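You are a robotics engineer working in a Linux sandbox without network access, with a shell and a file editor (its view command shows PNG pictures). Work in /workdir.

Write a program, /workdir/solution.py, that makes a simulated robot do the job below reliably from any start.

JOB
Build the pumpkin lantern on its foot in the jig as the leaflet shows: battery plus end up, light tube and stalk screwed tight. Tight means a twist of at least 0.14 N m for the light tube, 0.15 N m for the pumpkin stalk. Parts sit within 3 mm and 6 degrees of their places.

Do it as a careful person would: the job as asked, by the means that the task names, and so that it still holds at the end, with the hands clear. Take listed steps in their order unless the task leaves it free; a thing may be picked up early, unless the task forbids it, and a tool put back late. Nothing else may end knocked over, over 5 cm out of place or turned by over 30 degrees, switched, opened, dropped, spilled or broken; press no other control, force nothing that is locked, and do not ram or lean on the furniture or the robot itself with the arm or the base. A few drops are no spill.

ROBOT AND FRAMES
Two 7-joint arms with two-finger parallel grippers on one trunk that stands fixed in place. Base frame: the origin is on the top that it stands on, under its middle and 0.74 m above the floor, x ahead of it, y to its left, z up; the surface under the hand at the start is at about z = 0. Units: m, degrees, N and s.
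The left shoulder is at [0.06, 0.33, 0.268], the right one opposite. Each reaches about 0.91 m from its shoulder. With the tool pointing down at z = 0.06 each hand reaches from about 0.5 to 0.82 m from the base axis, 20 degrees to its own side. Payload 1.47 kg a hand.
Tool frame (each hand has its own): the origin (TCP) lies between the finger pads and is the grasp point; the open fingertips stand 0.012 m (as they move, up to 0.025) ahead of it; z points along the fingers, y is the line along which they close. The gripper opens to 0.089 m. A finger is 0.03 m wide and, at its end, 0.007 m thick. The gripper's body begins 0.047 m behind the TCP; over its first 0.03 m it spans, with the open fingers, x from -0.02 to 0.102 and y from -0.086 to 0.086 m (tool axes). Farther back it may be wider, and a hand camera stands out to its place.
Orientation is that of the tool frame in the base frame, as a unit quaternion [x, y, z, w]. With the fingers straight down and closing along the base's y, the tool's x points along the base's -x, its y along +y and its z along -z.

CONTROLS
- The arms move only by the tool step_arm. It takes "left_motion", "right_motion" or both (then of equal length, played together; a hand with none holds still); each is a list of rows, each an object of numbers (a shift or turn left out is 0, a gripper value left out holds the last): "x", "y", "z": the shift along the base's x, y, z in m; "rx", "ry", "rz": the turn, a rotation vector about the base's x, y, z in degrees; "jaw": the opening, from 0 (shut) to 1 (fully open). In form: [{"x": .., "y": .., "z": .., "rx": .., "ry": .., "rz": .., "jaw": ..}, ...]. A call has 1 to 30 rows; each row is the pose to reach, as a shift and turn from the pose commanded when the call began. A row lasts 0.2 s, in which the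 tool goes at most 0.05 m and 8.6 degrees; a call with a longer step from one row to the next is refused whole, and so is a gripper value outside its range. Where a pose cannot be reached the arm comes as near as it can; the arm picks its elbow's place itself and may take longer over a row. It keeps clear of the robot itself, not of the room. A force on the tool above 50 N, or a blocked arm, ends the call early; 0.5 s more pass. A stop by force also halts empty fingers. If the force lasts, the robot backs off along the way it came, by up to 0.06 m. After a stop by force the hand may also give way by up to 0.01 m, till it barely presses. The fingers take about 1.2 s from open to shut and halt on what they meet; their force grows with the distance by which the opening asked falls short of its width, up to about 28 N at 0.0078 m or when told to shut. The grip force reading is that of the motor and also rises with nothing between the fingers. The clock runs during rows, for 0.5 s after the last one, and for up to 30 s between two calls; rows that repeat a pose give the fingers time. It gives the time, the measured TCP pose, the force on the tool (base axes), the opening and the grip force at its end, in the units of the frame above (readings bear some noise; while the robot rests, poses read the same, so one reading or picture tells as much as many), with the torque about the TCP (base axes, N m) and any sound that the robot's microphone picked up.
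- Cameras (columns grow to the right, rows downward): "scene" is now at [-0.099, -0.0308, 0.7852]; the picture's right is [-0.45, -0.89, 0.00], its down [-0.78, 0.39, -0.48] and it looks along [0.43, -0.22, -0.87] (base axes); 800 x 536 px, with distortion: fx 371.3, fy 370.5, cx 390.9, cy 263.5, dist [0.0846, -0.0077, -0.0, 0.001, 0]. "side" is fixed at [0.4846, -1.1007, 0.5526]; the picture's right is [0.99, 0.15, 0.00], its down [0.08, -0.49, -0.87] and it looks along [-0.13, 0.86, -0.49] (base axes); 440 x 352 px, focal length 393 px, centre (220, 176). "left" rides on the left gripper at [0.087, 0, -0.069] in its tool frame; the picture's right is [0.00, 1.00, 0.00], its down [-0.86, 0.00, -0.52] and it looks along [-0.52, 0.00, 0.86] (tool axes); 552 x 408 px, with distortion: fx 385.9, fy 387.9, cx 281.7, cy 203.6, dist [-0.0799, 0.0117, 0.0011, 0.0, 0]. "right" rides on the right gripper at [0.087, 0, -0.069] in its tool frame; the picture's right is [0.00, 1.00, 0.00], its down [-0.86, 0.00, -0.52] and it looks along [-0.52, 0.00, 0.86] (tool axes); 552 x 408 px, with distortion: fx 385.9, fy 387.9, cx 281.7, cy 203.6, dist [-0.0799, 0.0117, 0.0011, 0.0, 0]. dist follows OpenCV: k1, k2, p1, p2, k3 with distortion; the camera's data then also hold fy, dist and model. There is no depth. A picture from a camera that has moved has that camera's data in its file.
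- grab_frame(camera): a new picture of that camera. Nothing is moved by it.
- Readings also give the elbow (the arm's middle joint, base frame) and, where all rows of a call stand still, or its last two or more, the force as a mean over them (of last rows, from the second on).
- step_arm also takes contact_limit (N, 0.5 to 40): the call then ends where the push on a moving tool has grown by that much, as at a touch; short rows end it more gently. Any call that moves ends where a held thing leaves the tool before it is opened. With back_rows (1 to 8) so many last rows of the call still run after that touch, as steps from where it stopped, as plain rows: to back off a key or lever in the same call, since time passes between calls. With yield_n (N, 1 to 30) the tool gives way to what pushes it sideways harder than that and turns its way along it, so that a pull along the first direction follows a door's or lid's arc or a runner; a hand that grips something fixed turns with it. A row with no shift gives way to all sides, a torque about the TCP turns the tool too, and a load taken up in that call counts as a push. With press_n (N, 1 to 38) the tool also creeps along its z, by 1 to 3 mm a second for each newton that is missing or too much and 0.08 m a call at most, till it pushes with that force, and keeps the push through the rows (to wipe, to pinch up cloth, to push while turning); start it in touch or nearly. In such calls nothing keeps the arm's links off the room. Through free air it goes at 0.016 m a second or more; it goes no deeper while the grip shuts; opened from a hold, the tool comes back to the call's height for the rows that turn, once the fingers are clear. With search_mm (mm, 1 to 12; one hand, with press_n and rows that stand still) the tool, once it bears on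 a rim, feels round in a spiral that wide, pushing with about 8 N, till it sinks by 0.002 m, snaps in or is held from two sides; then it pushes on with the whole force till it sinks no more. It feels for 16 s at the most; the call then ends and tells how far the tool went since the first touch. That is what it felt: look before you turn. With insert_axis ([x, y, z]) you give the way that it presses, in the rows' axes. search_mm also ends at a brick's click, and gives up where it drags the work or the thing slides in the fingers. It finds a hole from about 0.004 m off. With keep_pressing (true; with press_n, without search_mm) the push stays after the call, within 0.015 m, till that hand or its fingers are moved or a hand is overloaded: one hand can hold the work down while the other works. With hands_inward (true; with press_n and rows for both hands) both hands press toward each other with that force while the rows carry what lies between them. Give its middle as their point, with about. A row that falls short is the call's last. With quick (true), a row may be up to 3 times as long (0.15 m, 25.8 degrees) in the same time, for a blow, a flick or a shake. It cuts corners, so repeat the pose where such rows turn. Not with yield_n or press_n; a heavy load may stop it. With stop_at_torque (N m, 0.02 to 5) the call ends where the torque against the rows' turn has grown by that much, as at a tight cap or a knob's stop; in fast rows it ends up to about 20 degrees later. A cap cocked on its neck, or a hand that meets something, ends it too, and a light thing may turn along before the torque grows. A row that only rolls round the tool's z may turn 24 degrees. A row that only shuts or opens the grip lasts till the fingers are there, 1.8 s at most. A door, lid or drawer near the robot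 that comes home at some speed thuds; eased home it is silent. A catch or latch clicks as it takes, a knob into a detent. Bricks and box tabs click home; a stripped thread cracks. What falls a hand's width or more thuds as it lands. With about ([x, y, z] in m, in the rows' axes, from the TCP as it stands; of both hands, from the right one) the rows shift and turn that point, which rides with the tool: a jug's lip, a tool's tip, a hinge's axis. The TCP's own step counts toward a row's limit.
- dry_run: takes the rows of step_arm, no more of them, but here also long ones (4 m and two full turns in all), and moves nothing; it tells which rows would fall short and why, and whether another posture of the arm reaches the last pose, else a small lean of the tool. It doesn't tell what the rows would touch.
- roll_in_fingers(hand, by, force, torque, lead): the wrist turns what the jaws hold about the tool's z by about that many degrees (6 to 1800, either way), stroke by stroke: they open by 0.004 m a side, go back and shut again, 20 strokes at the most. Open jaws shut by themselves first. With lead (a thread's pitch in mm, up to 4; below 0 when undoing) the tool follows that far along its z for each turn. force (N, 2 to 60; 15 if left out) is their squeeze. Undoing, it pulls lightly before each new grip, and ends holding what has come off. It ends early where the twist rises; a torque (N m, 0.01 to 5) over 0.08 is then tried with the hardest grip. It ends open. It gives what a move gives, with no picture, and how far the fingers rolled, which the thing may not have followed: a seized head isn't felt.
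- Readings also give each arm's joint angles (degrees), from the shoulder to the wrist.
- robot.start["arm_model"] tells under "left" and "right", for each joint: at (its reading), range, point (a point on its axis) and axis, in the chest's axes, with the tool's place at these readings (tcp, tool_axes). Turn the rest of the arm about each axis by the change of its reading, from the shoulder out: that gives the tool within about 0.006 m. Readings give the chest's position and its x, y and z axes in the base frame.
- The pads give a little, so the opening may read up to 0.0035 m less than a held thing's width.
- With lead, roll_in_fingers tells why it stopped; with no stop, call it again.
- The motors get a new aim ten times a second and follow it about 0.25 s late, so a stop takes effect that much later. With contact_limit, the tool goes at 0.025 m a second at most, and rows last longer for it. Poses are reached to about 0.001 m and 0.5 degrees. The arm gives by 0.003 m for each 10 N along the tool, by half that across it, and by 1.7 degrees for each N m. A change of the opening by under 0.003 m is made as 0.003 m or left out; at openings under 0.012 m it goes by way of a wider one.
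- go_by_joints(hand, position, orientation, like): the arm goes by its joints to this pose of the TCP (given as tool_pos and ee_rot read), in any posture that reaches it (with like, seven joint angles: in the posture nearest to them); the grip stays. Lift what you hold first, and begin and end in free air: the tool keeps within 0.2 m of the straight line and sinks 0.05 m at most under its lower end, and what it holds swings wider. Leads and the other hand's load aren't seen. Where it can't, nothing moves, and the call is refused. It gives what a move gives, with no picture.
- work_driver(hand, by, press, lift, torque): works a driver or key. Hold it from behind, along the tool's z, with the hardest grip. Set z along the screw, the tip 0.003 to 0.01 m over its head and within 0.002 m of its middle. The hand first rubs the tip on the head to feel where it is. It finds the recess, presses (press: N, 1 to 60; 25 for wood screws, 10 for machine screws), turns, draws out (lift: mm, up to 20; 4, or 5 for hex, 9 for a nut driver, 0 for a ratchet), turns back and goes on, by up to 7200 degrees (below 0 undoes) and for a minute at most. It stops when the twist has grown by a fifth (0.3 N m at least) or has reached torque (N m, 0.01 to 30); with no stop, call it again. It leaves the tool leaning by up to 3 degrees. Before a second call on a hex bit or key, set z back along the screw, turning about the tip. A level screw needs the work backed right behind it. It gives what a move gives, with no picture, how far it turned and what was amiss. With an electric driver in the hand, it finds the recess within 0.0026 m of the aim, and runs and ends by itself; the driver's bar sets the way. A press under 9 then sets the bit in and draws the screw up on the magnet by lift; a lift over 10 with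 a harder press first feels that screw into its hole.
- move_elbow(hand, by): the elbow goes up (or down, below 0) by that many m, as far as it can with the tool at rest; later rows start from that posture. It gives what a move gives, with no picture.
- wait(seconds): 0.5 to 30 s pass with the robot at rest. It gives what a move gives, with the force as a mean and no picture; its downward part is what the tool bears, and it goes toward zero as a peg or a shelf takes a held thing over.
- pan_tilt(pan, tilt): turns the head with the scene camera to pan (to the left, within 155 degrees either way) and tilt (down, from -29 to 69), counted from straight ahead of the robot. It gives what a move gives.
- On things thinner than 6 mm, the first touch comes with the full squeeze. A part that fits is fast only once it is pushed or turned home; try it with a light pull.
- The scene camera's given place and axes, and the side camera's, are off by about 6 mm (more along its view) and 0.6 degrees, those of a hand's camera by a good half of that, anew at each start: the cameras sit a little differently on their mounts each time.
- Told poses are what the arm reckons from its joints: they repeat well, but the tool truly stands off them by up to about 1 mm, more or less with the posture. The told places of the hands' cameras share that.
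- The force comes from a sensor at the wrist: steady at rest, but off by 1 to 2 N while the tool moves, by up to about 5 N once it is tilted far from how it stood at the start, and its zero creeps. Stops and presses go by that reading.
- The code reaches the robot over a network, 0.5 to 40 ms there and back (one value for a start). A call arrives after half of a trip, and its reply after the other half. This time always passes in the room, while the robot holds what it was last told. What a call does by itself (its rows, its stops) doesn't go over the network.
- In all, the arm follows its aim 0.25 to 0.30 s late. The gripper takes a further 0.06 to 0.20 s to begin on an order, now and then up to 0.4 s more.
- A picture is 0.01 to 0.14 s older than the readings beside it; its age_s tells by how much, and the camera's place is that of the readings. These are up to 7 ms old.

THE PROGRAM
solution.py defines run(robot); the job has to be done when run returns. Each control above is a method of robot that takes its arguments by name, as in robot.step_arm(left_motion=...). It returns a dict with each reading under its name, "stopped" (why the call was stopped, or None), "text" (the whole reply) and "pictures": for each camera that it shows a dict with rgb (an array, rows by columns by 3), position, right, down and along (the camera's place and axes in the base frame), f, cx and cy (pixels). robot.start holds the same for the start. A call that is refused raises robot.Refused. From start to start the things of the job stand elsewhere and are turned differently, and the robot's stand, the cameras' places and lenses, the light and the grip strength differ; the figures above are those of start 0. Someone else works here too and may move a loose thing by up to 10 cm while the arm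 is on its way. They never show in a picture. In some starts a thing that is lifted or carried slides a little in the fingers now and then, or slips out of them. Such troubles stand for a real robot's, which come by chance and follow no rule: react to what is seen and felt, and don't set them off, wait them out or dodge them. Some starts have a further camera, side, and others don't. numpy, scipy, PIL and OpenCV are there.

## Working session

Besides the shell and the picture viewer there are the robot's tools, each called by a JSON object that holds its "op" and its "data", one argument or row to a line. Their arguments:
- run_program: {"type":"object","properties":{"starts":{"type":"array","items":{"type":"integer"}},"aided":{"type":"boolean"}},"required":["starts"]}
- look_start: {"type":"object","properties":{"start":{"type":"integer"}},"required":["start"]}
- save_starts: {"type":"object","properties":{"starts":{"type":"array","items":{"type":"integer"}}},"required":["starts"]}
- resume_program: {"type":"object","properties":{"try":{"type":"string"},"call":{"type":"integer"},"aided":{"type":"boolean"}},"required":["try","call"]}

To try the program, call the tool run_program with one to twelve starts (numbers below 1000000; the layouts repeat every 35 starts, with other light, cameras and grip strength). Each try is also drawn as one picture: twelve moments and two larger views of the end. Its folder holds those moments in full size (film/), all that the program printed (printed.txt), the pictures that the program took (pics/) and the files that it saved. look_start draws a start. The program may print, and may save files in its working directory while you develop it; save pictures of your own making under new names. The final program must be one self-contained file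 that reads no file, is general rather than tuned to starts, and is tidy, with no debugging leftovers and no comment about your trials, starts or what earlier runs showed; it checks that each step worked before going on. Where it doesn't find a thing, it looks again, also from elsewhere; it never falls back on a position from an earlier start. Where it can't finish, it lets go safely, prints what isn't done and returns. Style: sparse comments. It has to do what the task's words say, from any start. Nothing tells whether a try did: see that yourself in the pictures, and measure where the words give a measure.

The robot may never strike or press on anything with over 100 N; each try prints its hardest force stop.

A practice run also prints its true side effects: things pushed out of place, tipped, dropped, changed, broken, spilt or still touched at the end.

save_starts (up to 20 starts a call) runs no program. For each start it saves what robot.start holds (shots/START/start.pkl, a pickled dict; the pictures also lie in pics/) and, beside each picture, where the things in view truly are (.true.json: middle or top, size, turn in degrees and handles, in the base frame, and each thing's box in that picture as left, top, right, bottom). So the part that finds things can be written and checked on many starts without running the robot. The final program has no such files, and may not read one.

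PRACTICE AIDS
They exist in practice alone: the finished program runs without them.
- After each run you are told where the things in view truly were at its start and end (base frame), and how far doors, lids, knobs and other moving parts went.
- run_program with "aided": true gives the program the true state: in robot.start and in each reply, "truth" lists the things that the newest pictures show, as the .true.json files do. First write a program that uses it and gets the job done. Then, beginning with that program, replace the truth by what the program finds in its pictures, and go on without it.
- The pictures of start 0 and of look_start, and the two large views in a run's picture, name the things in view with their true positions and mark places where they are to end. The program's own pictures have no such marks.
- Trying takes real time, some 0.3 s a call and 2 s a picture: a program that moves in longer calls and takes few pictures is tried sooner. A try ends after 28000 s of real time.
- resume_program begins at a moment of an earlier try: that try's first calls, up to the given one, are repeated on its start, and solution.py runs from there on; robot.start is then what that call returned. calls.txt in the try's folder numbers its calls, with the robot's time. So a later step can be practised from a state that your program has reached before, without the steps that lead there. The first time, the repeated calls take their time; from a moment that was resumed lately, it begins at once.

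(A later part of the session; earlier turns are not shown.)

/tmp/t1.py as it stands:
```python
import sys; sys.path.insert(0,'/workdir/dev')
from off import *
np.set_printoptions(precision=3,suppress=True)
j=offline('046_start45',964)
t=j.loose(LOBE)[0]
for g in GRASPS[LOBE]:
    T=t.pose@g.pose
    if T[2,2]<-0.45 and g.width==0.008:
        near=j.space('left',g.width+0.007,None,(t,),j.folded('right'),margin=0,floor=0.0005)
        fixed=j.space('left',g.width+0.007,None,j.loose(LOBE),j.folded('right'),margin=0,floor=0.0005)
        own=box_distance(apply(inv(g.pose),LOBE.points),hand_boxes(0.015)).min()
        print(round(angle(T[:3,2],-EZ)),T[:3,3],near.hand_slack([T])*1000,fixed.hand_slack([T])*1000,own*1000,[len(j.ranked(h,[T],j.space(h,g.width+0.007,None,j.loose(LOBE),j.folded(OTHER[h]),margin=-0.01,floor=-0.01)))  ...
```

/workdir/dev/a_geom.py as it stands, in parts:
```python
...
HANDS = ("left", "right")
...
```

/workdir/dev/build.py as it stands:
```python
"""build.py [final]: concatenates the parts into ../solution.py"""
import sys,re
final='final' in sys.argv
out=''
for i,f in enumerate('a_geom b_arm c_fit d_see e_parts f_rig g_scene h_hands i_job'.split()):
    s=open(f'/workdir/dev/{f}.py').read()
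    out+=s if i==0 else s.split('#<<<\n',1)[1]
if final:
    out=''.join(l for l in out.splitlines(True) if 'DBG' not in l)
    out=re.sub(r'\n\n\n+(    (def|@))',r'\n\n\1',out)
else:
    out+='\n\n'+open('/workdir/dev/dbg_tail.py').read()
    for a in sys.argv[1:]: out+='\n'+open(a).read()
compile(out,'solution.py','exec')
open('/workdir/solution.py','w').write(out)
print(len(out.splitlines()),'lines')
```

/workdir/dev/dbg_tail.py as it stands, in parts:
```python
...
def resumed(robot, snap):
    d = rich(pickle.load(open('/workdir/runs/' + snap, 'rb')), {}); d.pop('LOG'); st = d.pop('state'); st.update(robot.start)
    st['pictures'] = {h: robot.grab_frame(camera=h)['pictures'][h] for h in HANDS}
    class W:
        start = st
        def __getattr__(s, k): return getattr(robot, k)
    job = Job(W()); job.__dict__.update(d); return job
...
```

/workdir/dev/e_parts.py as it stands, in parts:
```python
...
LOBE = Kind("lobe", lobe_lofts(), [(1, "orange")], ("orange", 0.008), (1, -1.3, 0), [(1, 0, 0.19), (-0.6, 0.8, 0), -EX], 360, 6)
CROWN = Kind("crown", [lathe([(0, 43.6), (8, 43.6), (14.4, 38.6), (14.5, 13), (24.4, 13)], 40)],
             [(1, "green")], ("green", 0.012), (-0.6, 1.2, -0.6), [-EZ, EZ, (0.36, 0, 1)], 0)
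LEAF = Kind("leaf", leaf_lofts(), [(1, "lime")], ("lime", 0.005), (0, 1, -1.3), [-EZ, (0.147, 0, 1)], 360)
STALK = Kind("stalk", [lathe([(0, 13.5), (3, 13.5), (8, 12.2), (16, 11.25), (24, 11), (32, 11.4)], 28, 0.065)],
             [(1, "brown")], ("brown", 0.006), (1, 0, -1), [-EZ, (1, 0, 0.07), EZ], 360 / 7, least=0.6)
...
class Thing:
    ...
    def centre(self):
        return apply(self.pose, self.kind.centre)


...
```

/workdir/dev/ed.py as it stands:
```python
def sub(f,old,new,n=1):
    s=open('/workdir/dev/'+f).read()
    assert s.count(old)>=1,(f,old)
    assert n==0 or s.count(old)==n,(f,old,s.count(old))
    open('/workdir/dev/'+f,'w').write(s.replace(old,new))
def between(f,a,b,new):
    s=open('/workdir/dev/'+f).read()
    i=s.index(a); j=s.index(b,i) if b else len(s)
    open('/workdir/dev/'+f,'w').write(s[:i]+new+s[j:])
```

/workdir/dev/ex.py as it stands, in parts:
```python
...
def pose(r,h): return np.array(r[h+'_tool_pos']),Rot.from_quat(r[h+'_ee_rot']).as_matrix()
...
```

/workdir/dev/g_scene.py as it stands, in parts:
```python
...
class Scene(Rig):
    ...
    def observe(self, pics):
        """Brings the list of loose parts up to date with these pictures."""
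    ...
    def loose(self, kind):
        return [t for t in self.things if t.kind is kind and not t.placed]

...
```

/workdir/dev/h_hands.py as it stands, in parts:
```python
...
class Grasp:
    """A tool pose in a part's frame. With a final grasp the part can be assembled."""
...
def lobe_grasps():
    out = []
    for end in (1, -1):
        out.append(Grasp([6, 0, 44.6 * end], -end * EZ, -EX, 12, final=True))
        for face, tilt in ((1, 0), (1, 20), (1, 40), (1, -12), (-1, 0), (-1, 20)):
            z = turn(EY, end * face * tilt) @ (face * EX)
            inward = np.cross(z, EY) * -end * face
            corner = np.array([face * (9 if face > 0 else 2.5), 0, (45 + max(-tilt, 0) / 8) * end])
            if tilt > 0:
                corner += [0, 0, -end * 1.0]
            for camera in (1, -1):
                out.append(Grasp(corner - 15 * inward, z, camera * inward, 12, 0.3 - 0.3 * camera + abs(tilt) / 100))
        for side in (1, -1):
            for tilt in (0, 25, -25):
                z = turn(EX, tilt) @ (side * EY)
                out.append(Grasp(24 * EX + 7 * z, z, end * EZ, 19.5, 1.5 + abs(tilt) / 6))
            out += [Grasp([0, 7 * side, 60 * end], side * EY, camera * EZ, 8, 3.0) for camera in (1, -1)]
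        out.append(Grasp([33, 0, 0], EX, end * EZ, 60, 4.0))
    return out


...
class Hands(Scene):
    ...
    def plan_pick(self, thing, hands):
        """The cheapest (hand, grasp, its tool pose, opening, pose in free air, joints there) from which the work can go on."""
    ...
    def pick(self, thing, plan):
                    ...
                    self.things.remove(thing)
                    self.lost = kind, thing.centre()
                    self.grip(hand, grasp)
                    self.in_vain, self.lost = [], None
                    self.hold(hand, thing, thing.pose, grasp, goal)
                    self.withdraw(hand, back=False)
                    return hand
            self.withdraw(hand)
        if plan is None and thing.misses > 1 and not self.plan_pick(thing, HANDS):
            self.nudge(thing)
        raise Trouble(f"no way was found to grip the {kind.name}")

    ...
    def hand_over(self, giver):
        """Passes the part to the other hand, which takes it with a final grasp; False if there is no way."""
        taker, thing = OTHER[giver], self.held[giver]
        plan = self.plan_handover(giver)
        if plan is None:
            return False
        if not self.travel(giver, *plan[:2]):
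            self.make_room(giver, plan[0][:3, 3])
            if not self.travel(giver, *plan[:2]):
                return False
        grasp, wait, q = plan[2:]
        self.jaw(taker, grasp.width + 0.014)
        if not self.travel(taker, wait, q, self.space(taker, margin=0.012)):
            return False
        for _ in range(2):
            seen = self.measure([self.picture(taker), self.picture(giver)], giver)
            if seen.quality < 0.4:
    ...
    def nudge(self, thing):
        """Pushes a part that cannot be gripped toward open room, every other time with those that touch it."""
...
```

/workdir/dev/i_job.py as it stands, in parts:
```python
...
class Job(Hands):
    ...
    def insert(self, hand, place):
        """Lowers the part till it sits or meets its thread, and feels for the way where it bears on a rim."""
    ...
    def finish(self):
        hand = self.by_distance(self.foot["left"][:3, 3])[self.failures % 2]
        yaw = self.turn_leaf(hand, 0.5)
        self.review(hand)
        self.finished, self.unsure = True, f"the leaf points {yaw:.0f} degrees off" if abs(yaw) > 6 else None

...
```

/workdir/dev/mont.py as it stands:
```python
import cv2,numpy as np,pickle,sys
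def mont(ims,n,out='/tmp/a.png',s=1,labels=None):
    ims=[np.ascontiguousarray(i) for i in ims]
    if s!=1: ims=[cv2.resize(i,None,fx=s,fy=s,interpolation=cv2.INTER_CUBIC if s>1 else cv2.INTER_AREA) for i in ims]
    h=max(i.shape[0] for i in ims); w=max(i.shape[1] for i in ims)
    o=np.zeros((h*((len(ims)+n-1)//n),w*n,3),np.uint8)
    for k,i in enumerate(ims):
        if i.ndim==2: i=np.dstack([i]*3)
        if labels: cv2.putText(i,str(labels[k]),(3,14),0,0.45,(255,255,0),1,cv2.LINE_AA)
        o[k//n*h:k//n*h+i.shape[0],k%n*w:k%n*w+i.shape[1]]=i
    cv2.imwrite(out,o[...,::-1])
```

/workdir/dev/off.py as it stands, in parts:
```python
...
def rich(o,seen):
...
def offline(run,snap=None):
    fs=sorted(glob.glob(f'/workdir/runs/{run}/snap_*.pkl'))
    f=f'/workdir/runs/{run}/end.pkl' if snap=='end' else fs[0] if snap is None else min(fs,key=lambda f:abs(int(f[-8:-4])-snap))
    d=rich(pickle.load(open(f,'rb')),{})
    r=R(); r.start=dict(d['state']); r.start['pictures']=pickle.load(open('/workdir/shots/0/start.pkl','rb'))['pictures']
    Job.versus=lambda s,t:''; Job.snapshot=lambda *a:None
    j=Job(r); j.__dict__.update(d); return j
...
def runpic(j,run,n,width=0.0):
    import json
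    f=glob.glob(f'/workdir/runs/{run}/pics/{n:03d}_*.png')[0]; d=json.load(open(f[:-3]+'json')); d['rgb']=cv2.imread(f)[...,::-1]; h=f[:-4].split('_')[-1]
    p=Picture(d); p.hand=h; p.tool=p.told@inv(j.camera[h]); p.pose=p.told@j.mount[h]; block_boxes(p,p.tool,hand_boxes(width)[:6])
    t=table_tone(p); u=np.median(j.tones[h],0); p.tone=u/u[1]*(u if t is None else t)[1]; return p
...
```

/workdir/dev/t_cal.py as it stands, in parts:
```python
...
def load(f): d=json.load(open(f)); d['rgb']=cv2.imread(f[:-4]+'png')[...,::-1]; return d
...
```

```bash
cd /workdir/dev; python3 - <<'E'
from ed import *
sub('h_hands.py','''Grasp([0, 7 * side, 60 * end]''','''Grasp([0, 3 * side, 60 * end]''')
sub('h_hands.py','''        if plan is None and thing.misses > 1 and not self.plan_pick(thing, HANDS):
            self.nudge(thing)
''','''        if plan is None:
            thing.berth = max(thing.berth - 0.001, 0.0015)
            if thing.misses > 1 and not self.plan_pick(thing, HANDS):
                self.nudge(thing)
''')
E
python3 /tmp/t1.py; grep -n "" ../runs/046_start45/calls.txt | sed -n 1,3p; awk '$2>=609 && $2<=618' ../runs/046_start45/calls.txt; ls ../runs/046_start45/step*; cut -c1-200 ../runs/046_start37/log.txt | grep -v "forces\|tighten\|] grip" | head -70
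```

```text
25 [0.221 0.091 0.051] [3.037] [3.037] 3.1146007182439455 [7, 2]
25 [0.221 0.091 0.051] [3.037] [3.037] 3.1146007182439455 [7, 6]
25 [0.333 0.127 0.028] [-12.756] [-12.756] 3.1146007182439455 [0, 0]
25 [0.333 0.127 0.028] [-12.756] [-12.756] 3.1146007182439455 [0, 0]
1:1 0.1 s grab_frame
2:2 2.4 s go_by_joints
3:3 3.7 s go_by_joints
356 609.0 s step_arm
357 611.3 s step_arm
358 612.5 s step_arm
359 613.9 s step_arm
360 616.8 s go_by_joints
../runs/046_start45/step_0000.pkl
../runs/046_start45/step_0085.pkl
../runs/046_start45/step_0119.pkl
../runs/046_start45/step_0318.pkl
../runs/046_start45/step_0377.pkl
../runs/046_start45/step_0402.pkl
../runs/046_start45/step_0463.pkl
../runs/046_start45/step_0529.pkl
../runs/046_start45/step_0614.pkl
../runs/046_start45/step_0629.pkl
../runs/046_start45/step_0641.pkl
../runs/046_start45/step_0654.pkl
../runs/046_start45/step_0671.pkl
../runs/046_start45/step_0690.pkl
../runs/046_start45/step_0707.pkl
../runs/046_start45/step_0725.pkl
../runs/046_start45/step_0743.pkl
../runs/046_start45/step_0763.pkl
../runs/046_start45/step_0779.pkl
../runs/046_start45/step_0795.pkl
../runs/046_start45/step_0809.pkl
../runs/046_start45/step_0829.pkl
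../runs/046_start45/step_0847.pkl
../runs/046_start45/step_0867.pkl
../runs/046_start45/step_0885.pkl
../runs/046_start45/step_0907.pkl
../runs/046_start45/step_0926.pkl
../runs/046_start45/step_0946.pkl
[0] === add ['battery'] 0
[20] fingers 0.05216595917298164 1.0
[20] cal left 5 1.0 [3.9  0.45 4.11] [-0.26 -0.33 -0.22] [ 330.38 -100.51   -0.06] 29.955787474946934
[42] fingers 0.05267507489220383 0.99375
[42] cal right 5 0.91 [-0.46  2.07 -1.39] [-0.16 -0.11  0.1 ] [ 330.61 -100.18   -0.11] 29.920581225870524
[73] === add ['battery'] 11
[85] pick battery right q0.77 d1.0 a0.0 tilt35 w0.014 True [ 0.08 -0.01  0.02] [10.51 11.49] | err [ 0.69 -0.32  0.25] tilt 0/0
[97] held battery right ['r'] q0.89 s0.93 [0.36 0.95 1.32] [ 0.14 -3.1  -0.22] | err [-0.81 -1.   -0.9 ] tilt 3/1
[102] down right [ 0.44  0.18 26.32] F [-0.4 -0.1  1.1] M [-0.03 -0.05  0.03] 0.0139 True []
[108] stopped step_arm stopped in row 5 (right hand): it sank and bears again, or is held from two sides; the commanded pose is now the measured one
[108] felt right [ 1.24  0.7  -1.61] F [-0.5 -0.4  1.3] M [-0.03  0.    0.02] 0.0139 True ['the right tool went since the first touch: [0.0, -0.002, -0.028]']
[110] down right [ 0.54  0.91 -1.66] F [-0.2  0.1  1. ] M [-0.06 -0.02  0.05] 0.0139 True []
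[116] yaws [(' leaf', -136.0), (' tube', 0.0), (' foot', -90.0)] -90.1
[116] review [('battery', 0.83)]
[116] === add ['light tube'] 10
[128] pick light tube right q0.85 d1.5 a0.9 tilt35 w0.032 False [ 0.18 -0.38  0.02] [ 8.48 15.  ] | err [-0.44  0.23  0.55] tilt 90/90
[151] stopped go_by_joints stopped (right hand): the held thing left the tool; the commanded pose is now the measured one
[151] TROUBLE examine the light tube slipped out of the right hand | call:1074 < follow:1186 < travel:1171 < make_room:1270 < side_view:1855 < examine:1866
[156] TROUBLE add 'NoneType' object has no attribute 'pose' | let_go:2041 < put_down:1982 < fetch:2086 < add:2386
[158] === add ['light tube'] 9
[161] look_for light tube [ 0.42 -0.55  0.01] 1 [(array([ 0.36, -0.55,  0.02]), np.float64(0.88))]
[170] pick light tube right q0.82 d0.4 a0.1 tilt0 w0.032 False [ 0.36 -0.55  0.02] [ 8.83 15.  ] | err [1.33 0.4  0.46] tilt 90/90
[188] held light tube right ['l', 'r'] q0.73 s0.99 [ 0.48 -0.14  1.05] [-0.15  0.8   0.2 ] | err [ 0.12 -0.83 -0.43] tilt 69/70
[208] held light tube left ['l', 'r'] q0.80 s0.81 [-0.35 -0.04  0.38] [ 0.02  0.7  -0.17] | err [-0.48 -0.42 -0.31] tilt 1/1
[213] down left [-0.35  0.36  5.05] F [-0.5  0.5  1.3] M [ 0.07 -0.1   0.02] 0.0316 True []
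[277] roll left [ -1.1   -2.28 118.46] F [-0.3 -0.1  0.1] M [ 0.02 -0.05  0.01] 0.0473 False ['fingers rolled: 940.0', 'strokes: 6']
[302] stopped roll_in_fingers the twist at the wrist rose to the torque asked for
[302] roll left [ -0.51  -1.28 119.46] F [-0.1 -0.4  0.4] M [ 0.07 -0.02  0.  ] 0.0473 True ['fingers rolled: 135.0', 'strokes: 3']
[326] proud 0.19816554056376057 True
[338] foot left 2 0.99 [-0.12  0.1  -0.  ] -2.0634174128457023
[356] foot right 2 0.94 [-0.02 -0.12  0.03] -2.0036546115255613
[356] === add ['lobe'] 9
[366] pick lobe right q0.80 d2.5 a1.8 tilt4 w0.012 False [ 0.33 -0.2   0.02] [ 9.72 15.  ] | err [ 0.76 -0.28  0.66] tilt 94/86
[383] held lobe right ['l', 'r'] q0.90 s0.58 [ 0.97 -0.18 -0.41] [-0.2   1.24 -0.44] | err [-0.39 -1.72 -1.58] tilt 71/110
[399] held lobe left ['l'] q0.79 s0.73 [ 1.22  0.34 -0.04] [-0.19 -0.91  0.17] | err [ 0.57  0.12 -0.49] tilt 1/179
[407] down left [-0.1  -0.07 -0.4 ] F [-0.2  0.   1. ] M [0.05 0.01 0.01] 0.0121 True []
[410] === add ['lobe'] 8
[420] pick lobe left q0.90 d0.3 a0.2 tilt12 w0.012 False [ 0.24 -0.21  0.02] [10.38 14.81] | err [0.25 0.36 1.37] tilt 102/79
[438] held lobe left ['r', 'l'] q0.91 s0.89 [-0.98 -0.95  1.2 ] [-0.1  -4.19 -0.21] | err [ 1.11  0.39 -1.71] tilt 131/50
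[452] held lobe right ['r'] q0.78 s0.73 [-0.96  1.16  0.65] [ 0.07  0.61 -0.09] | err [ 0.79 -0.55 -1.73] tilt 179/0
[460] down right [-1.77 -1.4   0.94] F [0.2 0.3 0.8] M [ 0.09 -0.07  0.01] 0.0121 True []
[462] === add ['lobe'] 7
[475] pick lobe left q0.94 d0.5 a0.5 tilt11 w0.012 False [0.41 0.16 0.02] [15. 15.] | err [0.71 0.03 1.27] tilt 101/101
[489] held lobe left ['r', 'l'] q0.93 s0.89 [-1.25 -0.64  2.32] [-0.42 -2.27  0.51] | err [ 0.16  0.12 -1.81] tilt 47/48
[502] held lobe right ['r'] q0.78 s0.76 [-0.39  0.36  1.51] [-0.25  0.67 -0.6 ] | err [ 1.06 -0.29 -2.71] tilt 1/1
[510] down right [-0.17  0.75 -1.89] F [ 0.2 -0.2  0.8] M [ 0.   -0.12  0.01] 0.0121 True []
[513] === add ['lobe'] 6
[523] pick lobe right q0.85 d0.6 a0.6 tilt9 w0.012 False [ 0.17 -0.1   0.02] [15. 15.] | err [ 0.41 -0.12  1.28] tilt 101/79
[538] held lobe right ['l', 'r'] q0.84 s0.92 [-0.88  0.53  0.85] [ 0.18 -2.93  0.1 ] | err [ 0.02 -0.18 -0.49] tilt 58/122
[553] held lobe left ['l'] q0.74 s0.76 [-0.2   0.16  0.64] [0.09 0.05 0.63] | err [ 0.2   0.31 -1.52] tilt 0/180
[561] down left [-1.54  0.66 -1.  ] F [-0.4 -0.8  1.1] M [-0.08 -0.01  0.  ] 0.0121 True []
[564] === add ['lobe'] 5
[572] pick lobe left q0.90 d1.4 a1.3 tilt11 w0.012 False [0.19 0.03 0.02] [15. 15.] | err [-0.04  0.16  1.25] tilt 101/79
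[589] held lobe left ['r', 'l'] q0.87 s0.89 [-0.6  -0.48  2.95] [-0.38  0.35 -0.56] | err [ 0.89  0.18 -2.01] tilt 45/135
[603] held lobe right ['r'] q0.89 s0.73 [0.51 0.88 0.58] [ 0.56  0.31 -0.18] | err [ 0.35 -0.6  -1.39] tilt 1/179
[611] down right [-1.59 -0.06 -1.12] F [ 0.9  0.2 -0.1] M [ 0.04 -0.16  0.02] 0.0121 True []
[614] === add ['lobe'] 4
[624] pick lobe right q0.91 d0.2 a0.5 tilt11 w0.012 False [ 0.28 -0.41  0.02] [11.2 15. ] | err [-0.39 -0.35  1.02] tilt 101/79
[633] stopped go_by_joints stopped (right hand): the held thing left the tool; the commanded pose is now the measured one
[633] TROUBLE add the lobe slipped out of the right hand | call:1074 < follow:1186 < travel:1171 < hand_over:1918 < fetch:2084 < add:2386
[634] === add ['lobe'] 3
[641] fell lobe q0.00 s0.00 [0. 0. 0.] 0.00015875828549554764 | err [-38.86 -23.13  -0.07] tilt 0/178
[652] look_for lobe [ 0.36 -0.13  0.13] 3 [(array([ 0.26, -0.23,  0.02]), np.float64(0.77))]
[664] pick lobe right q0.57 d1.5 a1.0 tilt42 w0.0195 False [ 0.26 -0.23  0.02] [1.94 6.89] | err [0.46 0.13 0.4 ] tilt 91/90
[684] held lobe right ['l', 'r'] q0.53 s0.58 [ 0.58 -0.    0.05] [ 0.84  0.7  -0.07] | err [ 0.05 -0.83  0.21] tilt 122/121
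[688] held lobe right ['l', 'r'] q0.36 s0.63 [ 0.65 -0.26 -0.02] [0.47 0.59 0.54] | err [ 0.31 -1.01  0.21] tilt 122/121
[688] TROUBLE add the lobe is not seen in the right hand | hand_over:1929 < fetch:2084 < add:2386
[690] === add ['lobe'] 3
[699] held lobe right ['l', 'r'] q0.42 s0.67 [-0.53 -0.41 -0.68] [0.95 0.56 0.33] | err [ 0.17 -0.61  1.15] tilt 147/146
[702] held lobe right ['l', 'r'] q0.41 s0.66 [-0.93 -0.96 -0.78] [0.38 0.89 1.19] | err [ 0.72 -0.4   1.29] tilt 147/146
```

```bash
cd /workdir/dev; cat > /tmp/r.py <<'E'
def run(robot):
    job = resumed(robot, '046_start45/step_0614.pkl')
    finish(job)
E
python3 build.py /tmp/r.py
```

```text
2509 lines
```

{"op": "resume_program", "data": {
  "try": "046_start45",
  "call": 359,
  "aided": true
}}

```text
start 45: the program ran to its end; ended at 1224 s after 298 calls; force stops 0; side effects: none; picture: runs/047_start45/film.png
truly, at the start (base frame, m): battery middle [0.525, 0.162, 0.025], turned 149.0 degrees; pumpkin lobe middle [0.277, 0.412, 0.019], turned 8.0 degrees; pumpkin lobe middle [0.394, 0.288, 0.019], turned 91.0 degrees; pumpkin lobe middle [0.587, 0.181, 0.019], turned -19.0 degrees; pumpkin lobe middle [0.291, 0.096, 0.019], turned 179.0 degrees; pumpkin lobe middle [0.223, 0.274, 0.019], turned -76.0 degrees; pumpkin lobe middle [0.267, 0.13, 0.025], turned 104.0 degrees; pumpkin crown middle [0.715, 0.303, 0.012], turned -1.0 degrees; pumpkin leaf middle [0.125, -0.098, 0.004], turned 98.0 degrees; light tube middle [0.093, 0.07, 0.016], turned 54.0 degrees; pumpkin stalk middle [0.27, -0.07, 0.016], turned -129.0 degrees; lantern leaflet middle [0.571, -0.06, 0.133], turned -134.0 degrees; lantern foot middle [0.375, 0.191, 0.016], turned -135.0 degrees
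truly, at the end (base frame, m): battery middle [0.375, 0.19, 0.029], turned 172.0 degrees; pumpkin lobe middle [0.385, 0.146, 0.06], turned -77.0 degrees; pumpkin lobe middle [0.419, 0.178, 0.06], turned -16.0 degrees; pumpkin lobe middle [0.341, 0.159, 0.06], turned -137.0 degrees; pumpkin lobe middle [0.33, 0.204, 0.06], turned 163.0 degrees; pumpkin lobe middle [0.409, 0.223, 0.06], turned 43.0 degrees; pumpkin lobe middle [0.364, 0.236, 0.06], turned 104.0 degrees; pumpkin crown middle [0.375, 0.191, 0.119], turned 38.0 degrees; pumpkin leaf middle [0.361, 0.176, 0.135], turned -136.0 degrees; light tube middle [0.375, 0.191, 0.085], turned -130.0 degrees; pumpkin stalk middle [0.375, 0.191, 0.155], turned 140.0 degrees; lantern leaflet middle [0.571, -0.06, 0.133], turned -134.0 degrees
add: the lobe is not where it was
add: the left hand met something: stopped in row 5 (left hand): the force on the tool changed by as much as was asked; the commanded pose now lies on the row's line, as far along as the tool got
add: the right hand met something: stopped in row 5 (right hand): the force on the tool changed by as much as was asked; the commanded pose now lies on the row's line, as far along as the tool got
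add: the lobe is not where it was
add: the right hand met something: stopped in row 5 (right hand): the force on the tool changed by as much as was asked; the commanded pose now lies on the row's line, as far along as the tool got
add: the right hand met something: stopped in row 5 (right hand): the force on the tool changed by as much as was asked; the commanded pose now lies on the row's line, as far along as the tool got
add: the lobe is not seen in the left hand
add: the lobe has slid in the left hand
The lantern is built.
```

```bash
cd /workdir/dev; cut -c1-230 ../runs/047_start45/log.txt | grep -v "forces\|tighten" | head -60
```

```text
[0] === add ['lobe'] 6
[631] TROUBLE add the lobe is not where it was | pick:1761 < fetch:2087 < add:2395
[631] === add ['lobe'] 5
[648] look_for lobe [0.29 0.1  0.01] 3 [(array([0.29, 0.1 , 0.02]), np.float64(0.92))]
[660] pick lobe left q0.71 d0.5 a0.2 tilt10 w0.012 False [0.29 0.09 0.02] [14.27 15.  ] | err [ 1.31 -1.13  1.18] tilt 80/101
[667] TROUBLE add the left hand met something: stopped in row 5 (left hand): the force on the tool changed by as much as was asked; the commanded pose now lies on the row's line, as far along as the tool got | close_in:1737 < pick
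[669] === add ['lobe'] 5
[686] pick lobe right q0.69 d0.9 a0.6 tilt10 w0.012 False [0.29 0.1  0.02] [14.66 15.  ] | err [ 1.44 -0.31  1.17] tilt 80/101
[694] TROUBLE add the right hand met something: stopped in row 5 (right hand): the force on the tool changed by as much as was asked; the commanded pose now lies on the row's line, as far along as the tool got | close_in:1737 < pi
[696] === add ['lobe'] 5
[717] TROUBLE add the lobe is not where it was | pick:1761 < fetch:2087 < add:2395
[717] === add ['lobe'] 5
[732] look_for lobe [0.29 0.1  0.01] 3 [(array([0.29, 0.1 , 0.02]), np.float64(0.91))]
[749] pick lobe right q0.66 d5.4 a3.1 tilt13 w0.012 False [0.29 0.1  0.02] [15. 15.] | err [0.47 1.2  2.21] tilt 103/101
[755] TROUBLE add the right hand met something: stopped in row 5 (right hand): the force on the tool changed by as much as was asked; the commanded pose now lies on the row's line, as far along as the tool got | close_in:1737 < pi
[756] === add ['lobe'] 5
[768] pick lobe right q0.75 d5.0 a2.6 tilt29 w0.012 False [0.29 0.1  0.02] [ 0.67 13.55] | err [ 1.58 -0.25  1.29] tilt 101/101
[775] TROUBLE add the right hand met something: stopped in row 5 (right hand): the force on the tool changed by as much as was asked; the commanded pose now lies on the row's line, as far along as the tool got | close_in:1737 < pi
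[776] === add ['lobe'] 5
[791] pick lobe left q0.78 d1.1 a1.0 tilt10 w0.012 False [0.29 0.09 0.02] [13.74 15.  ] | err [ 1.31 -1.25  1.09] tilt 100/101
[801] grip left 0.0119 27.6
[816] held lobe left ['r', 'l'] q0.89 s0.89 [-0.63 -1.13  1.65] [-0.86 -0.17 -0.45] | err [ 1.12 -0.5  -1.31] tilt 45/46
[820] grip right 0.0119 27.9
[832] held lobe right ['r'] q0.85 s0.80 [-0.19  0.19  2.84] [ 0.21  3.12 -0.14] | err [ 1.01 -0.34 -2.19] tilt 3/3
[840] down right [-0.41 -1.55 11.6 ] F [-0.3  0.7  0.8] M [-0.06  0.03  0.02] 0.0119 True []
[841] down right [-0.72 -1.59 -1.32] F [-0.5 -1.3  8.2] M [-0.16  0.02  0.01] 0.0119 False []
[844] === add ['lobe'] 4
[862] pick lobe left q0.64 d0.0 a0.0 tilt37 w0.0195 False [0.27 0.13 0.04] [15. 15.] | err [ 2.45 -5.87 10.65] tilt 89/99
[868] grip left 0.0192 28.4
[879] held lobe left ['r', 'l'] q0.31 s0.80 [-3.11 -1.03 17.47] [3.21 3.93 0.6 ] | err [ 0.61 -2.71 -6.73] tilt 16/169
[879] TROUBLE add the lobe is not seen in the left hand | hand_over:1932 < fetch:2091 < add:2395
[879] === add ['lobe'] 5
[886] held lobe left ['r', 'l'] q0.46 s0.80 [ 0.05 -2.02 16.42] [ 5.05  5.35 -0.39] | err [ 0.03 -2.4  -3.44] tilt 14/169
[886] TROUBLE add the lobe has slid in the left hand | hand_over:1936 < fetch:2091 < add:2395
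[886] === add ['lobe'] 5
[893] held lobe left ['r', 'l'] q0.82 s0.78 [ 0.13  1.56 -1.66] [5.61 3.99 1.  ] | err [ 1.24  0.18 -0.54] tilt 13/167
[897] grip right 0.0119 28.0
[908] held lobe right ['r'] q0.91 s0.77 [-0.38 -0.72  1.22] [ 0.43 -0.29  0.43] | err [ 1.09 -0.4  -1.51] tilt 1/180
[917] down right [ 1.88 -0.07 -1.18] F [0.7 0.3 1.1] M [-0.06  0.1   0.04] 0.0119 True []
[922] yaws [(' leaf', 98.0), (' tube', -130.0), (' foot', -137.0)] -137.2
[922] review [('lobe', 0.93), ('lobe', 0.93), ('lobe', 0.95), ('battery', 1.0), ('lobe', 0.71), ('lobe', 0.69), ('lobe', 0.58)]
[925] yaws [(' leaf', 98.0), (' tube', -130.0), (' foot', -137.0)] -137.2
[925] review [('lobe', 0.68)]
[925] === add ['crown'] 5
[936] pick crown left q0.73 d2.1 a0.0 tilt0 w0.026 True [0.72 0.3  0.01] [15. 15.] | err [ 0.2  -0.85  0.29] tilt 0/0
[941] grip left 0.0243 27.6
[946] held crown left ['l'] q0.72 s0.77 [-0.36  1.01  0.39] [0.13 0.5  0.19] | err [ 0.11 -1.46 -0.09] tilt 1/0
[952] down left [-0.   -0.57 -1.09] F [-0.6 -0.5  0.5] M [ 0.06 -0.03 -0.01] 0.0243 True []
[959] yaws [(' leaf', 98.0), (' tube', -130.0), (' foot', -137.0)] -137.0
[959] review [('lobe', 0.98), ('lobe', 0.95), ('lobe', 1.0), ('battery', 1.0), ('lobe', 1.0), ('lobe', 0.96), ('lobe', 0.91), ('crown', 0.99)]
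[959] === add ['leaf'] 4
[968] pick leaf left q0.79 d0.9 a0.3 tilt0 w0.022 True [ 0.13 -0.1   0.  ] [ 3.71 15.  ] | err [ 0.3  -0.66  0.01] tilt 0/0
[972] grip left 0.0216 27.7
[978] held leaf left ['l'] q0.84 s0.85 [0.89 1.14 0.67] [-0.27  0.35  0.6 ] | err [ 1.41 -0.99 -0.74] tilt 0/0
[983] down left [ 0.19  1.04 -0.97] F [-0.1 -0.3  0.5] M [0.05 0.03 0.  ] 0.0216 True []
[990] leaf q0.86 s1.00 yaw 27.2 [ 0.3   0.39 -2.35] {'crown': 41.0, ' leaf': -110.0, ' tube': -130.0, 'stalk': -129.0, ' foot': -137.0} -137.0
[993] yaws [(' leaf', -110.0), (' tube', -130.0), (' foot', -137.0)] -137.0
[993] review [('lobe', 0.95), ('lobe', 0.94), ('lobe', 1.0), ('battery', 1.0), ('lobe', 1.0), ('crown', 0.99), ('lobe', 0.97), ('lobe', 0.91), ('leaf', 0.92)]
[993] === add ['stalk'] 3
[1004] pick stalk right q0.87 d0.3 a0.0 tilt0 w0.023 True [ 0.27 -0.07  0.01] [13.77 15.  ] | err [ 0.76 -0.48  0.  ] tilt 0/0
```

```bash
cd /workdir/dev; ls ../runs/047_start45/pics | grep png | head -14 | tr '\n' ' '; cat > /tmp/t1.py <<'E'
import sys; sys.path.insert(0,'/workdir/dev')
from off import *
np.set_printoptions(precision=3,suppress=True)
run='047_start45'
j=offline(run,631); d=rich(pickle.load(open(f'/workdir/runs/046_start45/step_0614.pkl','rb')),{}); j.things=d['things']
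fs=sorted(glob.glob(f'/workdir/runs/{run}/pics/*.png')); ims=[]
def show(tag):
    print(tag)
    for t in j.loose(LOBE): print('  ',t.centre(),f'q{t.quality:.2f} s{t.shown:.2f}','x',t.pose[:3,0],'z',t.pose[:3,2])
show('start')
ns=[int(os.path.basename(f)[:3]) for f in fs]; print(ns[:14])
P=[runpic(j,run,n,0.026) for n in ns[:14]]
for p in P: ims.append(cv2.resize(p.rgb,None,fx=.6,fy=.6))
mont(ims,4,labels=[str(n) for n in ns])
E
python3 /tmp/t1.py
```

```text
402_left.png 403_right.png 410_left.png 413_left.png 417_left.png 420_left.png 423_left.png 426_left.png 431_left.png 440_right.png 445_right.png 453_left.png 459_left.png 463_left.png start
   [0.266 0.129 0.024] q0.52 s0.65 x [-0.236  0.855  0.462] z [-0.928 -0.339  0.153]
   [0.291 0.095 0.018] q0.55 s0.58 x [-0.219 -0.007 -0.976] z [ 0.975 -0.05  -0.218]
[402, 403, 410, 413, 417, 420, 423, 426, 431, 440, 445, 453, 459, 463]
```

View /tmp/a.png

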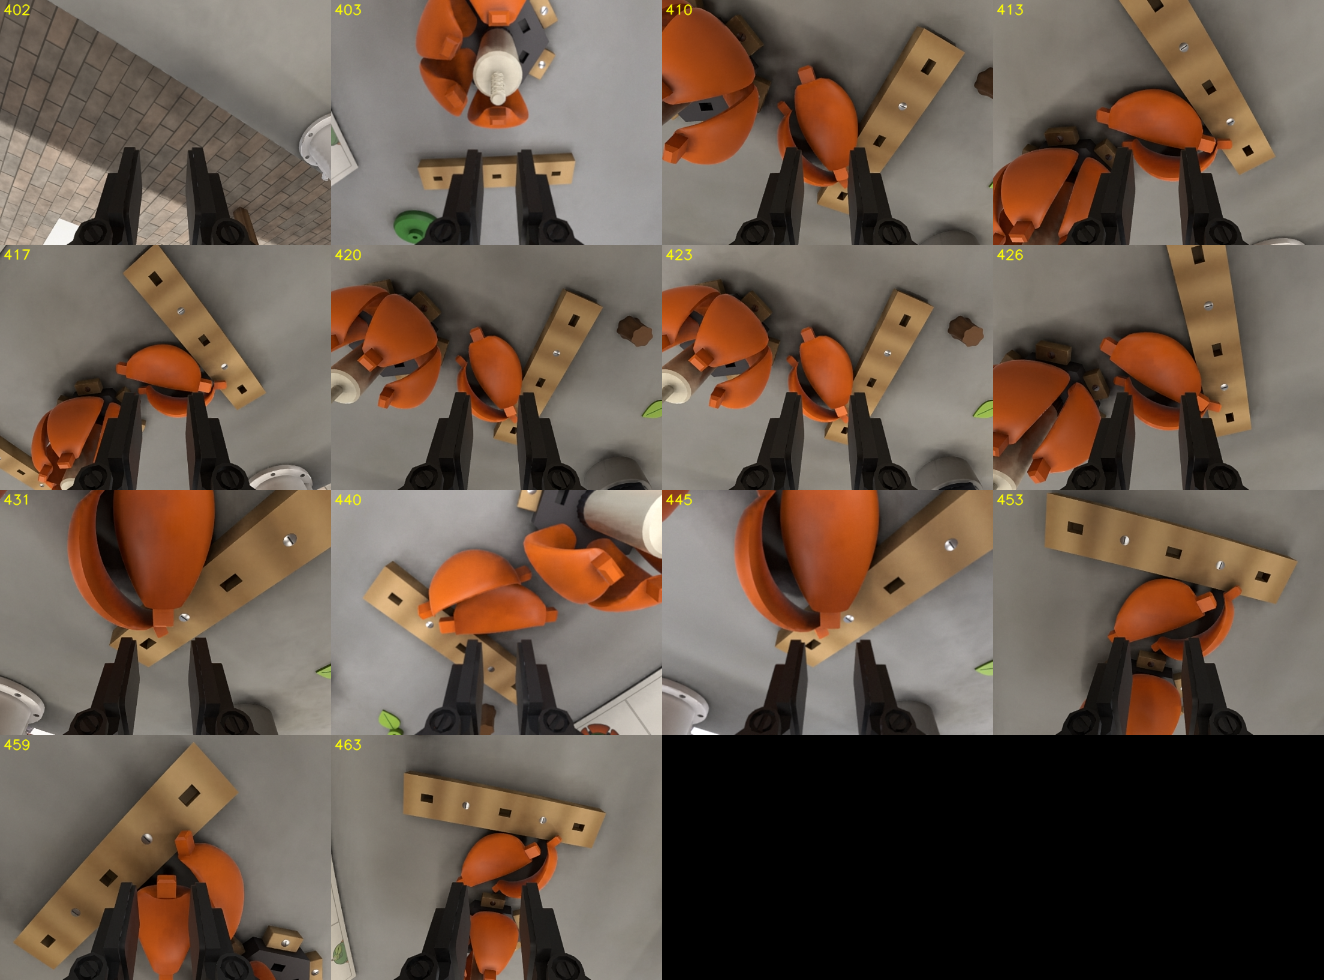

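```bash
cd /workdir/dev; cat > /tmp/t1.py <<'E'
import sys; sys.path.insert(0,'/workdir/dev')
from off import *
import time
np.set_printoptions(precision=3,suppress=True)
run='047_start45'
def show(tag):
    print(tag,[(t.centre()[:2].round(3).tolist(),round(t.centre()[2],3),f'q{t.quality:.2f} s{t.shown:.2f} x{t.pose[2,0]:.2f}') for t in j.loose(LOBE)])
for depth in (0.008,0.0045):
    LOBE.mark=('orange',depth); print('=====',depth)
    j=offline(run,631); d=rich(pickle.load(open(f'/workdir/runs/046_start45/step_0614.pkl','rb')),{}); j.things=d['things']; j.in_vain=[]
    P={n:runpic(j,run,n,0.026 if n<440 else 0.019) for n in (410,413,417,420,423,426,431,440,445,453,459,463)}
    t0=time.time()
    for g in ([410],[413],[413,410],[417],[420],[420,417],[423],[426],[431,426],[440],[445,440],[453],[459,453],[463]):
        j.observe([P[n] for n in g]); show(g)
    print(time.time()-t0)
E
python3 /tmp/t1.py
```

```text
===== 0.008
[410] [([0.292, 0.095], np.float64(0.018), 'q0.91 s0.99 x-0.98'), ([0.266, 0.129], np.float64(0.024), 'q0.52 s0.65 x0.46')]
[413] [([0.291, 0.095], np.float64(0.018), 'q0.92 s1.00 x-0.98'), ([0.267, 0.132], np.float64(0.026), 'q0.60 s0.77 x0.44')]
[413, 410] [([0.292, 0.095], np.float64(0.018), 'q0.90 s1.00 x-0.98'), ([0.267, 0.131], np.float64(0.026), 'q0.63 s0.74 x0.39')]
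[417] [([0.292, 0.095], np.float64(0.018), 'q0.92 s1.00 x-0.98'), ([0.267, 0.132], np.float64(0.026), 'q0.80 s0.76 x0.38')]
[420] [([0.292, 0.096], np.float64(0.018), 'q0.91 s1.00 x-0.98'), ([0.266, 0.132], np.float64(0.026), 'q0.71 s0.89 x0.36')]
[420, 417] [([0.291, 0.096], np.float64(0.018), 'q0.88 s1.00 x-0.98'), ([0.266, 0.132], np.float64(0.026), 'q0.71 s0.89 x0.36')]
[423] [([0.292, 0.096], np.float64(0.017), 'q0.90 s1.00 x-0.99'), ([0.266, 0.132], np.float64(0.027), 'q0.69 s0.89 x0.36')]
[426] [([0.292, 0.095], np.float64(0.018), 'q0.90 s0.97 x-0.98'), ([0.266, 0.132], np.float64(0.027), 'q0.69 s0.89 x0.36')]
[431, 426] [([0.292, 0.095], np.float64(0.018), 'q0.71 s0.86 x-0.98'), ([0.267, 0.131], np.float64(0.027), 'q0.52 s0.83 x0.42')]
[440] [([0.292, 0.096], np.float64(0.018), 'q0.69 s1.00 x-0.98'), ([0.268, 0.133], np.float64(0.026), 'q0.50 s1.00 x0.42')]
[445, 440] [([0.292, 0.096], np.float64(0.018), 'q0.69 s0.90 x-0.98'), ([0.268, 0.133], np.float64(0.026), 'q0.60 s0.99 x0.38')]
[453] [([0.291, 0.095], np.float64(0.018), 'q0.91 s1.00 x-0.98'), ([0.268, 0.133], np.float64(0.026), 'q0.60 s0.99 x0.38')]
[459, 453] [([0.291, 0.096], np.float64(0.018), 'q0.89 s0.84 x-0.98'), ([0.267, 0.136], np.float64(0.025), 'q0.68 s0.76 x0.42')]
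[463] [([0.292, 0.095], np.float64(0.018), 'q0.94 s0.97 x-0.98'), ([0.268, 0.136], np.float64(0.025), 'q0.70 s0.76 x0.42')]
15.650609731674194
===== 0.0045
[410] [([0.292, 0.095], np.float64(0.018), 'q0.91 s0.99 x-0.98'), ([0.266, 0.129], np.float64(0.024), 'q0.52 s0.65 x0.46')]
[413] [([0.291, 0.095], np.float64(0.018), 'q0.92 s1.00 x-0.98'), ([0.267, 0.132], np.float64(0.026), 'q0.60 s0.77 x0.44')]
[413, 410] [([0.292, 0.095], np.float64(0.018), 'q0.90 s1.00 x-0.98'), ([0.267, 0.131], np.float64(0.026), 'q0.63 s0.74 x0.39')]
[417] [([0.292, 0.095], np.float64(0.018), 'q0.92 s1.00 x-0.98'), ([0.267, 0.132], np.float64(0.026), 'q0.80 s0.76 x0.38')]
[420] [([0.292, 0.096], np.float64(0.018), 'q0.91 s1.00 x-0.98'), ([0.266, 0.132], np.float64(0.026), 'q0.71 s0.89 x0.36')]
[420, 417] [([0.291, 0.096], np.float64(0.018), 'q0.88 s1.00 x-0.98'), ([0.266, 0.132], np.float64(0.026), 'q0.71 s0.89 x0.36')]
[423] [([0.292, 0.096], np.float64(0.017), 'q0.90 s1.00 x-0.99'), ([0.266, 0.132], np.float64(0.027), 'q0.69 s0.89 x0.36')]
[426] [([0.292, 0.095], np.float64(0.018), 'q0.90 s0.97 x-0.98'), ([0.266, 0.132], np.float64(0.027), 'q0.69 s0.89 x0.36')]
[431, 426] [([0.292, 0.095], np.float64(0.018), 'q0.71 s0.86 x-0.98'), ([0.267, 0.131], np.float64(0.027), 'q0.52 s0.83 x0.42')]
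[440] [([0.292, 0.096], np.float64(0.018), 'q0.69 s1.00 x-0.98'), ([0.268, 0.133], np.float64(0.026), 'q0.50 s1.00 x0.42')]
[445, 440] [([0.292, 0.096], np.float64(0.018), 'q0.69 s0.90 x-0.98'), ([0.268, 0.133], np.float64(0.026), 'q0.60 s0.99 x0.38')]
[453] [([0.291, 0.095], np.float64(0.018), 'q0.91 s1.00 x-0.98'), ([0.268, 0.133], np.float64(0.026), 'q0.60 s0.99 x0.38')]
[459, 453] [([0.291, 0.096], np.float64(0.018), 'q0.89 s0.84 x-0.98'), ([0.267, 0.136], np.float64(0.025), 'q0.68 s0.76 x0.42')]
[463] [([0.292, 0.095], np.float64(0.018), 'q0.94 s0.97 x-0.98'), ([0.268, 0.136], np.float64(0.025), 'q0.70 s0.76 x0.42')]
14.267028570175171
```

```bash
cd /workdir/dev; cat > /tmp/t1.py <<'E'
import sys; sys.path.insert(0,'/workdir/dev')
from off import *
np.set_printoptions(precision=3,suppress=True)
run='047_start45'
for s in (631,667,694,717,755,775,879):
    j=offline(run,s)
    print(s,[(t.kind.name,t.centre().round(3).tolist(),f'q{t.quality:.2f} s{t.shown:.2f} x{t.pose[2,0]:.2f} m{t.misses}') for t in j.things if not t.placed and t.kind not in (CROWN,LEAF,STALK)], j.lost)
j=offline(run,667); print([(l[0],l[1]) for l in j.LOG])
ims=[]
for tag,t,kind,pics,T,*_ in j.LOG[-1:]:
    for p in pics: ims+= [p.rgb, np.dstack([p.hidden*255,p.fixed*255,(p.parts.get('lobe',0*p.hidden)*255)]).astype(np.uint8)]
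mont(ims,2)
E
python3 /tmp/t1.py; head -20 ../runs/047_start45/moves.txt
```

```text
631 [('lobe', [0.292, 0.095, 0.016], 'q0.91 s0.99 x-0.98 m0')] (<e_parts.Kind object at 0x7f19feac91d0>, array([0.292, 0.095, 0.018]))
667 [('lobe', [0.292, 0.095, 0.018], 'q0.71 s0.86 x-0.98 m1')] None
694 [('lobe', [0.292, 0.096, 0.018], 'q0.69 s0.90 x-0.98 m2')] None
717 [('lobe', [0.291, 0.096, 0.017], 'q0.90 s0.93 x-0.98 m0')] (<e_parts.Kind object at 0x7f19feac91d0>, array([0.291, 0.096, 0.018]))
755 [('lobe', [0.291, 0.097, 0.019], 'q0.66 s0.89 x-0.97 m1')] None
775 [('lobe', [0.292, 0.096, 0.018], 'q0.75 s0.96 x-0.98 m2')] None
879 [] None
[('pick', 660.5)]
618.3 go_by_joints right [-49, -22, -1, 128, -1, 74, -62] [9, 0, 25, 85, -16, 100, -153] [10, 0, 24, 85, -16, 100, -153]
619.9 go_by_joints right [-49, -22, -1, 128, -1, 74, -62] [-7, -43, -2, 121, -1, 102, -147] [-10, -43, 0, 121, 0, 102, -149]
621.2 go_by_joints right [-49, -22, -1, 128, -1, 74, -62] [-10, -50, 0, 145, 0, 85, -149] [-10, -50, 0, 145, 0, 85, -149]
624.4 go_by_joints left [42, -24, 2, 144, -1, 56, 25] [-10, -50, 0, 145, 0, 85, -149] [44, -24, 0, 144, -1, 56, 25]
625.3 go_by_joints left [42, -18, 3, 150, -1, 45, 25] [-10, -50, 0, 145, 0, 85, -149] [44, -18, 1, 150, -2, 45, 25]
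629.8 go_by_joints left [49, -18, -2, 151, 2, 45, -34] [-10, -50, 0, 145, 0, 85, -149] [48, -18, -1, 151, 2, 45, -35]
637.6 go_by_joints left [50, -18, 0, 142, 2, 53, -36] [-10, -50, 0, 145, 0, 85, -149] [50, -18, 0, 142, 2, 53, -36]
641.5 go_by_joints left [40, -17, 2, 141, 0, 53, 19] [-10, -50, 0, 145, 0, 85, -149] [43, -17, 0, 141, -1, 53, 19]
647.4 go_by_joints left [40, -17, 2, 141, 0, 53, 19] [-10, -50, 0, 145, 0, 85, -149] [43, -17, 0, 141, -1, 53, 19]
653.6 go_by_joints left [47, -18, -1, 150, 1, 44, -16] [-10, -50, 0, 145, 0, 85, -149] [47, -18, -1, 150, 1, 44, -16]
656.9 step_arm  [47, -18, -1, 150, 1, 44, -16] [-10, -50, 0, 145, 0, 85, -149] []
658.8 go_by_joints left [45, -17, 2, 153, 9, 52, 39] [-10, -50, 0, 145, 0, 85, -149] [47, -17, 0, 153, 9, 51, 40]
659.5 step_arm  [46, -14, 2, 155, 10, 48, 39] [-10, -50, 0, 145, 0, 85, -149] []
665.9 step_arm  [46, -13, 2, 156, 11, 45, 38] [-10, -50, 0, 145, 0, 85, -149] []
667.4 step_arm  [46, -11, 3, 157, 12, 42, 38] [-10, -50, 0, 145, 0, 85, -149] []
668.6 step_arm  [45, -17, 2, 154, 10, 50, 38] [-10, -50, 0, 145, 0, 85, -149] []
670.4 go_by_joints left [44, -24, 2, 149, 9, 63, 40] [-10, -50, 0, 145, 0, 85, -149] [44, -24, 2, 149, 9, 63, 40]
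673.5 go_by_joints left [-39, -22, -1, 128, 0, 74, 39] [-10, -50, 0, 145, 0, 85, -149] [-40, -22, 0, 128, 0, 74, 38]
677.9 go_by_joints right [-39, -22, -1, 128, 0, 74, 39] [59, 10, 3, 119, 1, 48, -27] [62, 10, 0, 119, 2, 48, -28]
681.3 step_arm  [-39, -22, -1, 128, 0, 74, 39] [59, 10, 3, 119, 1, 48, -27] []
```

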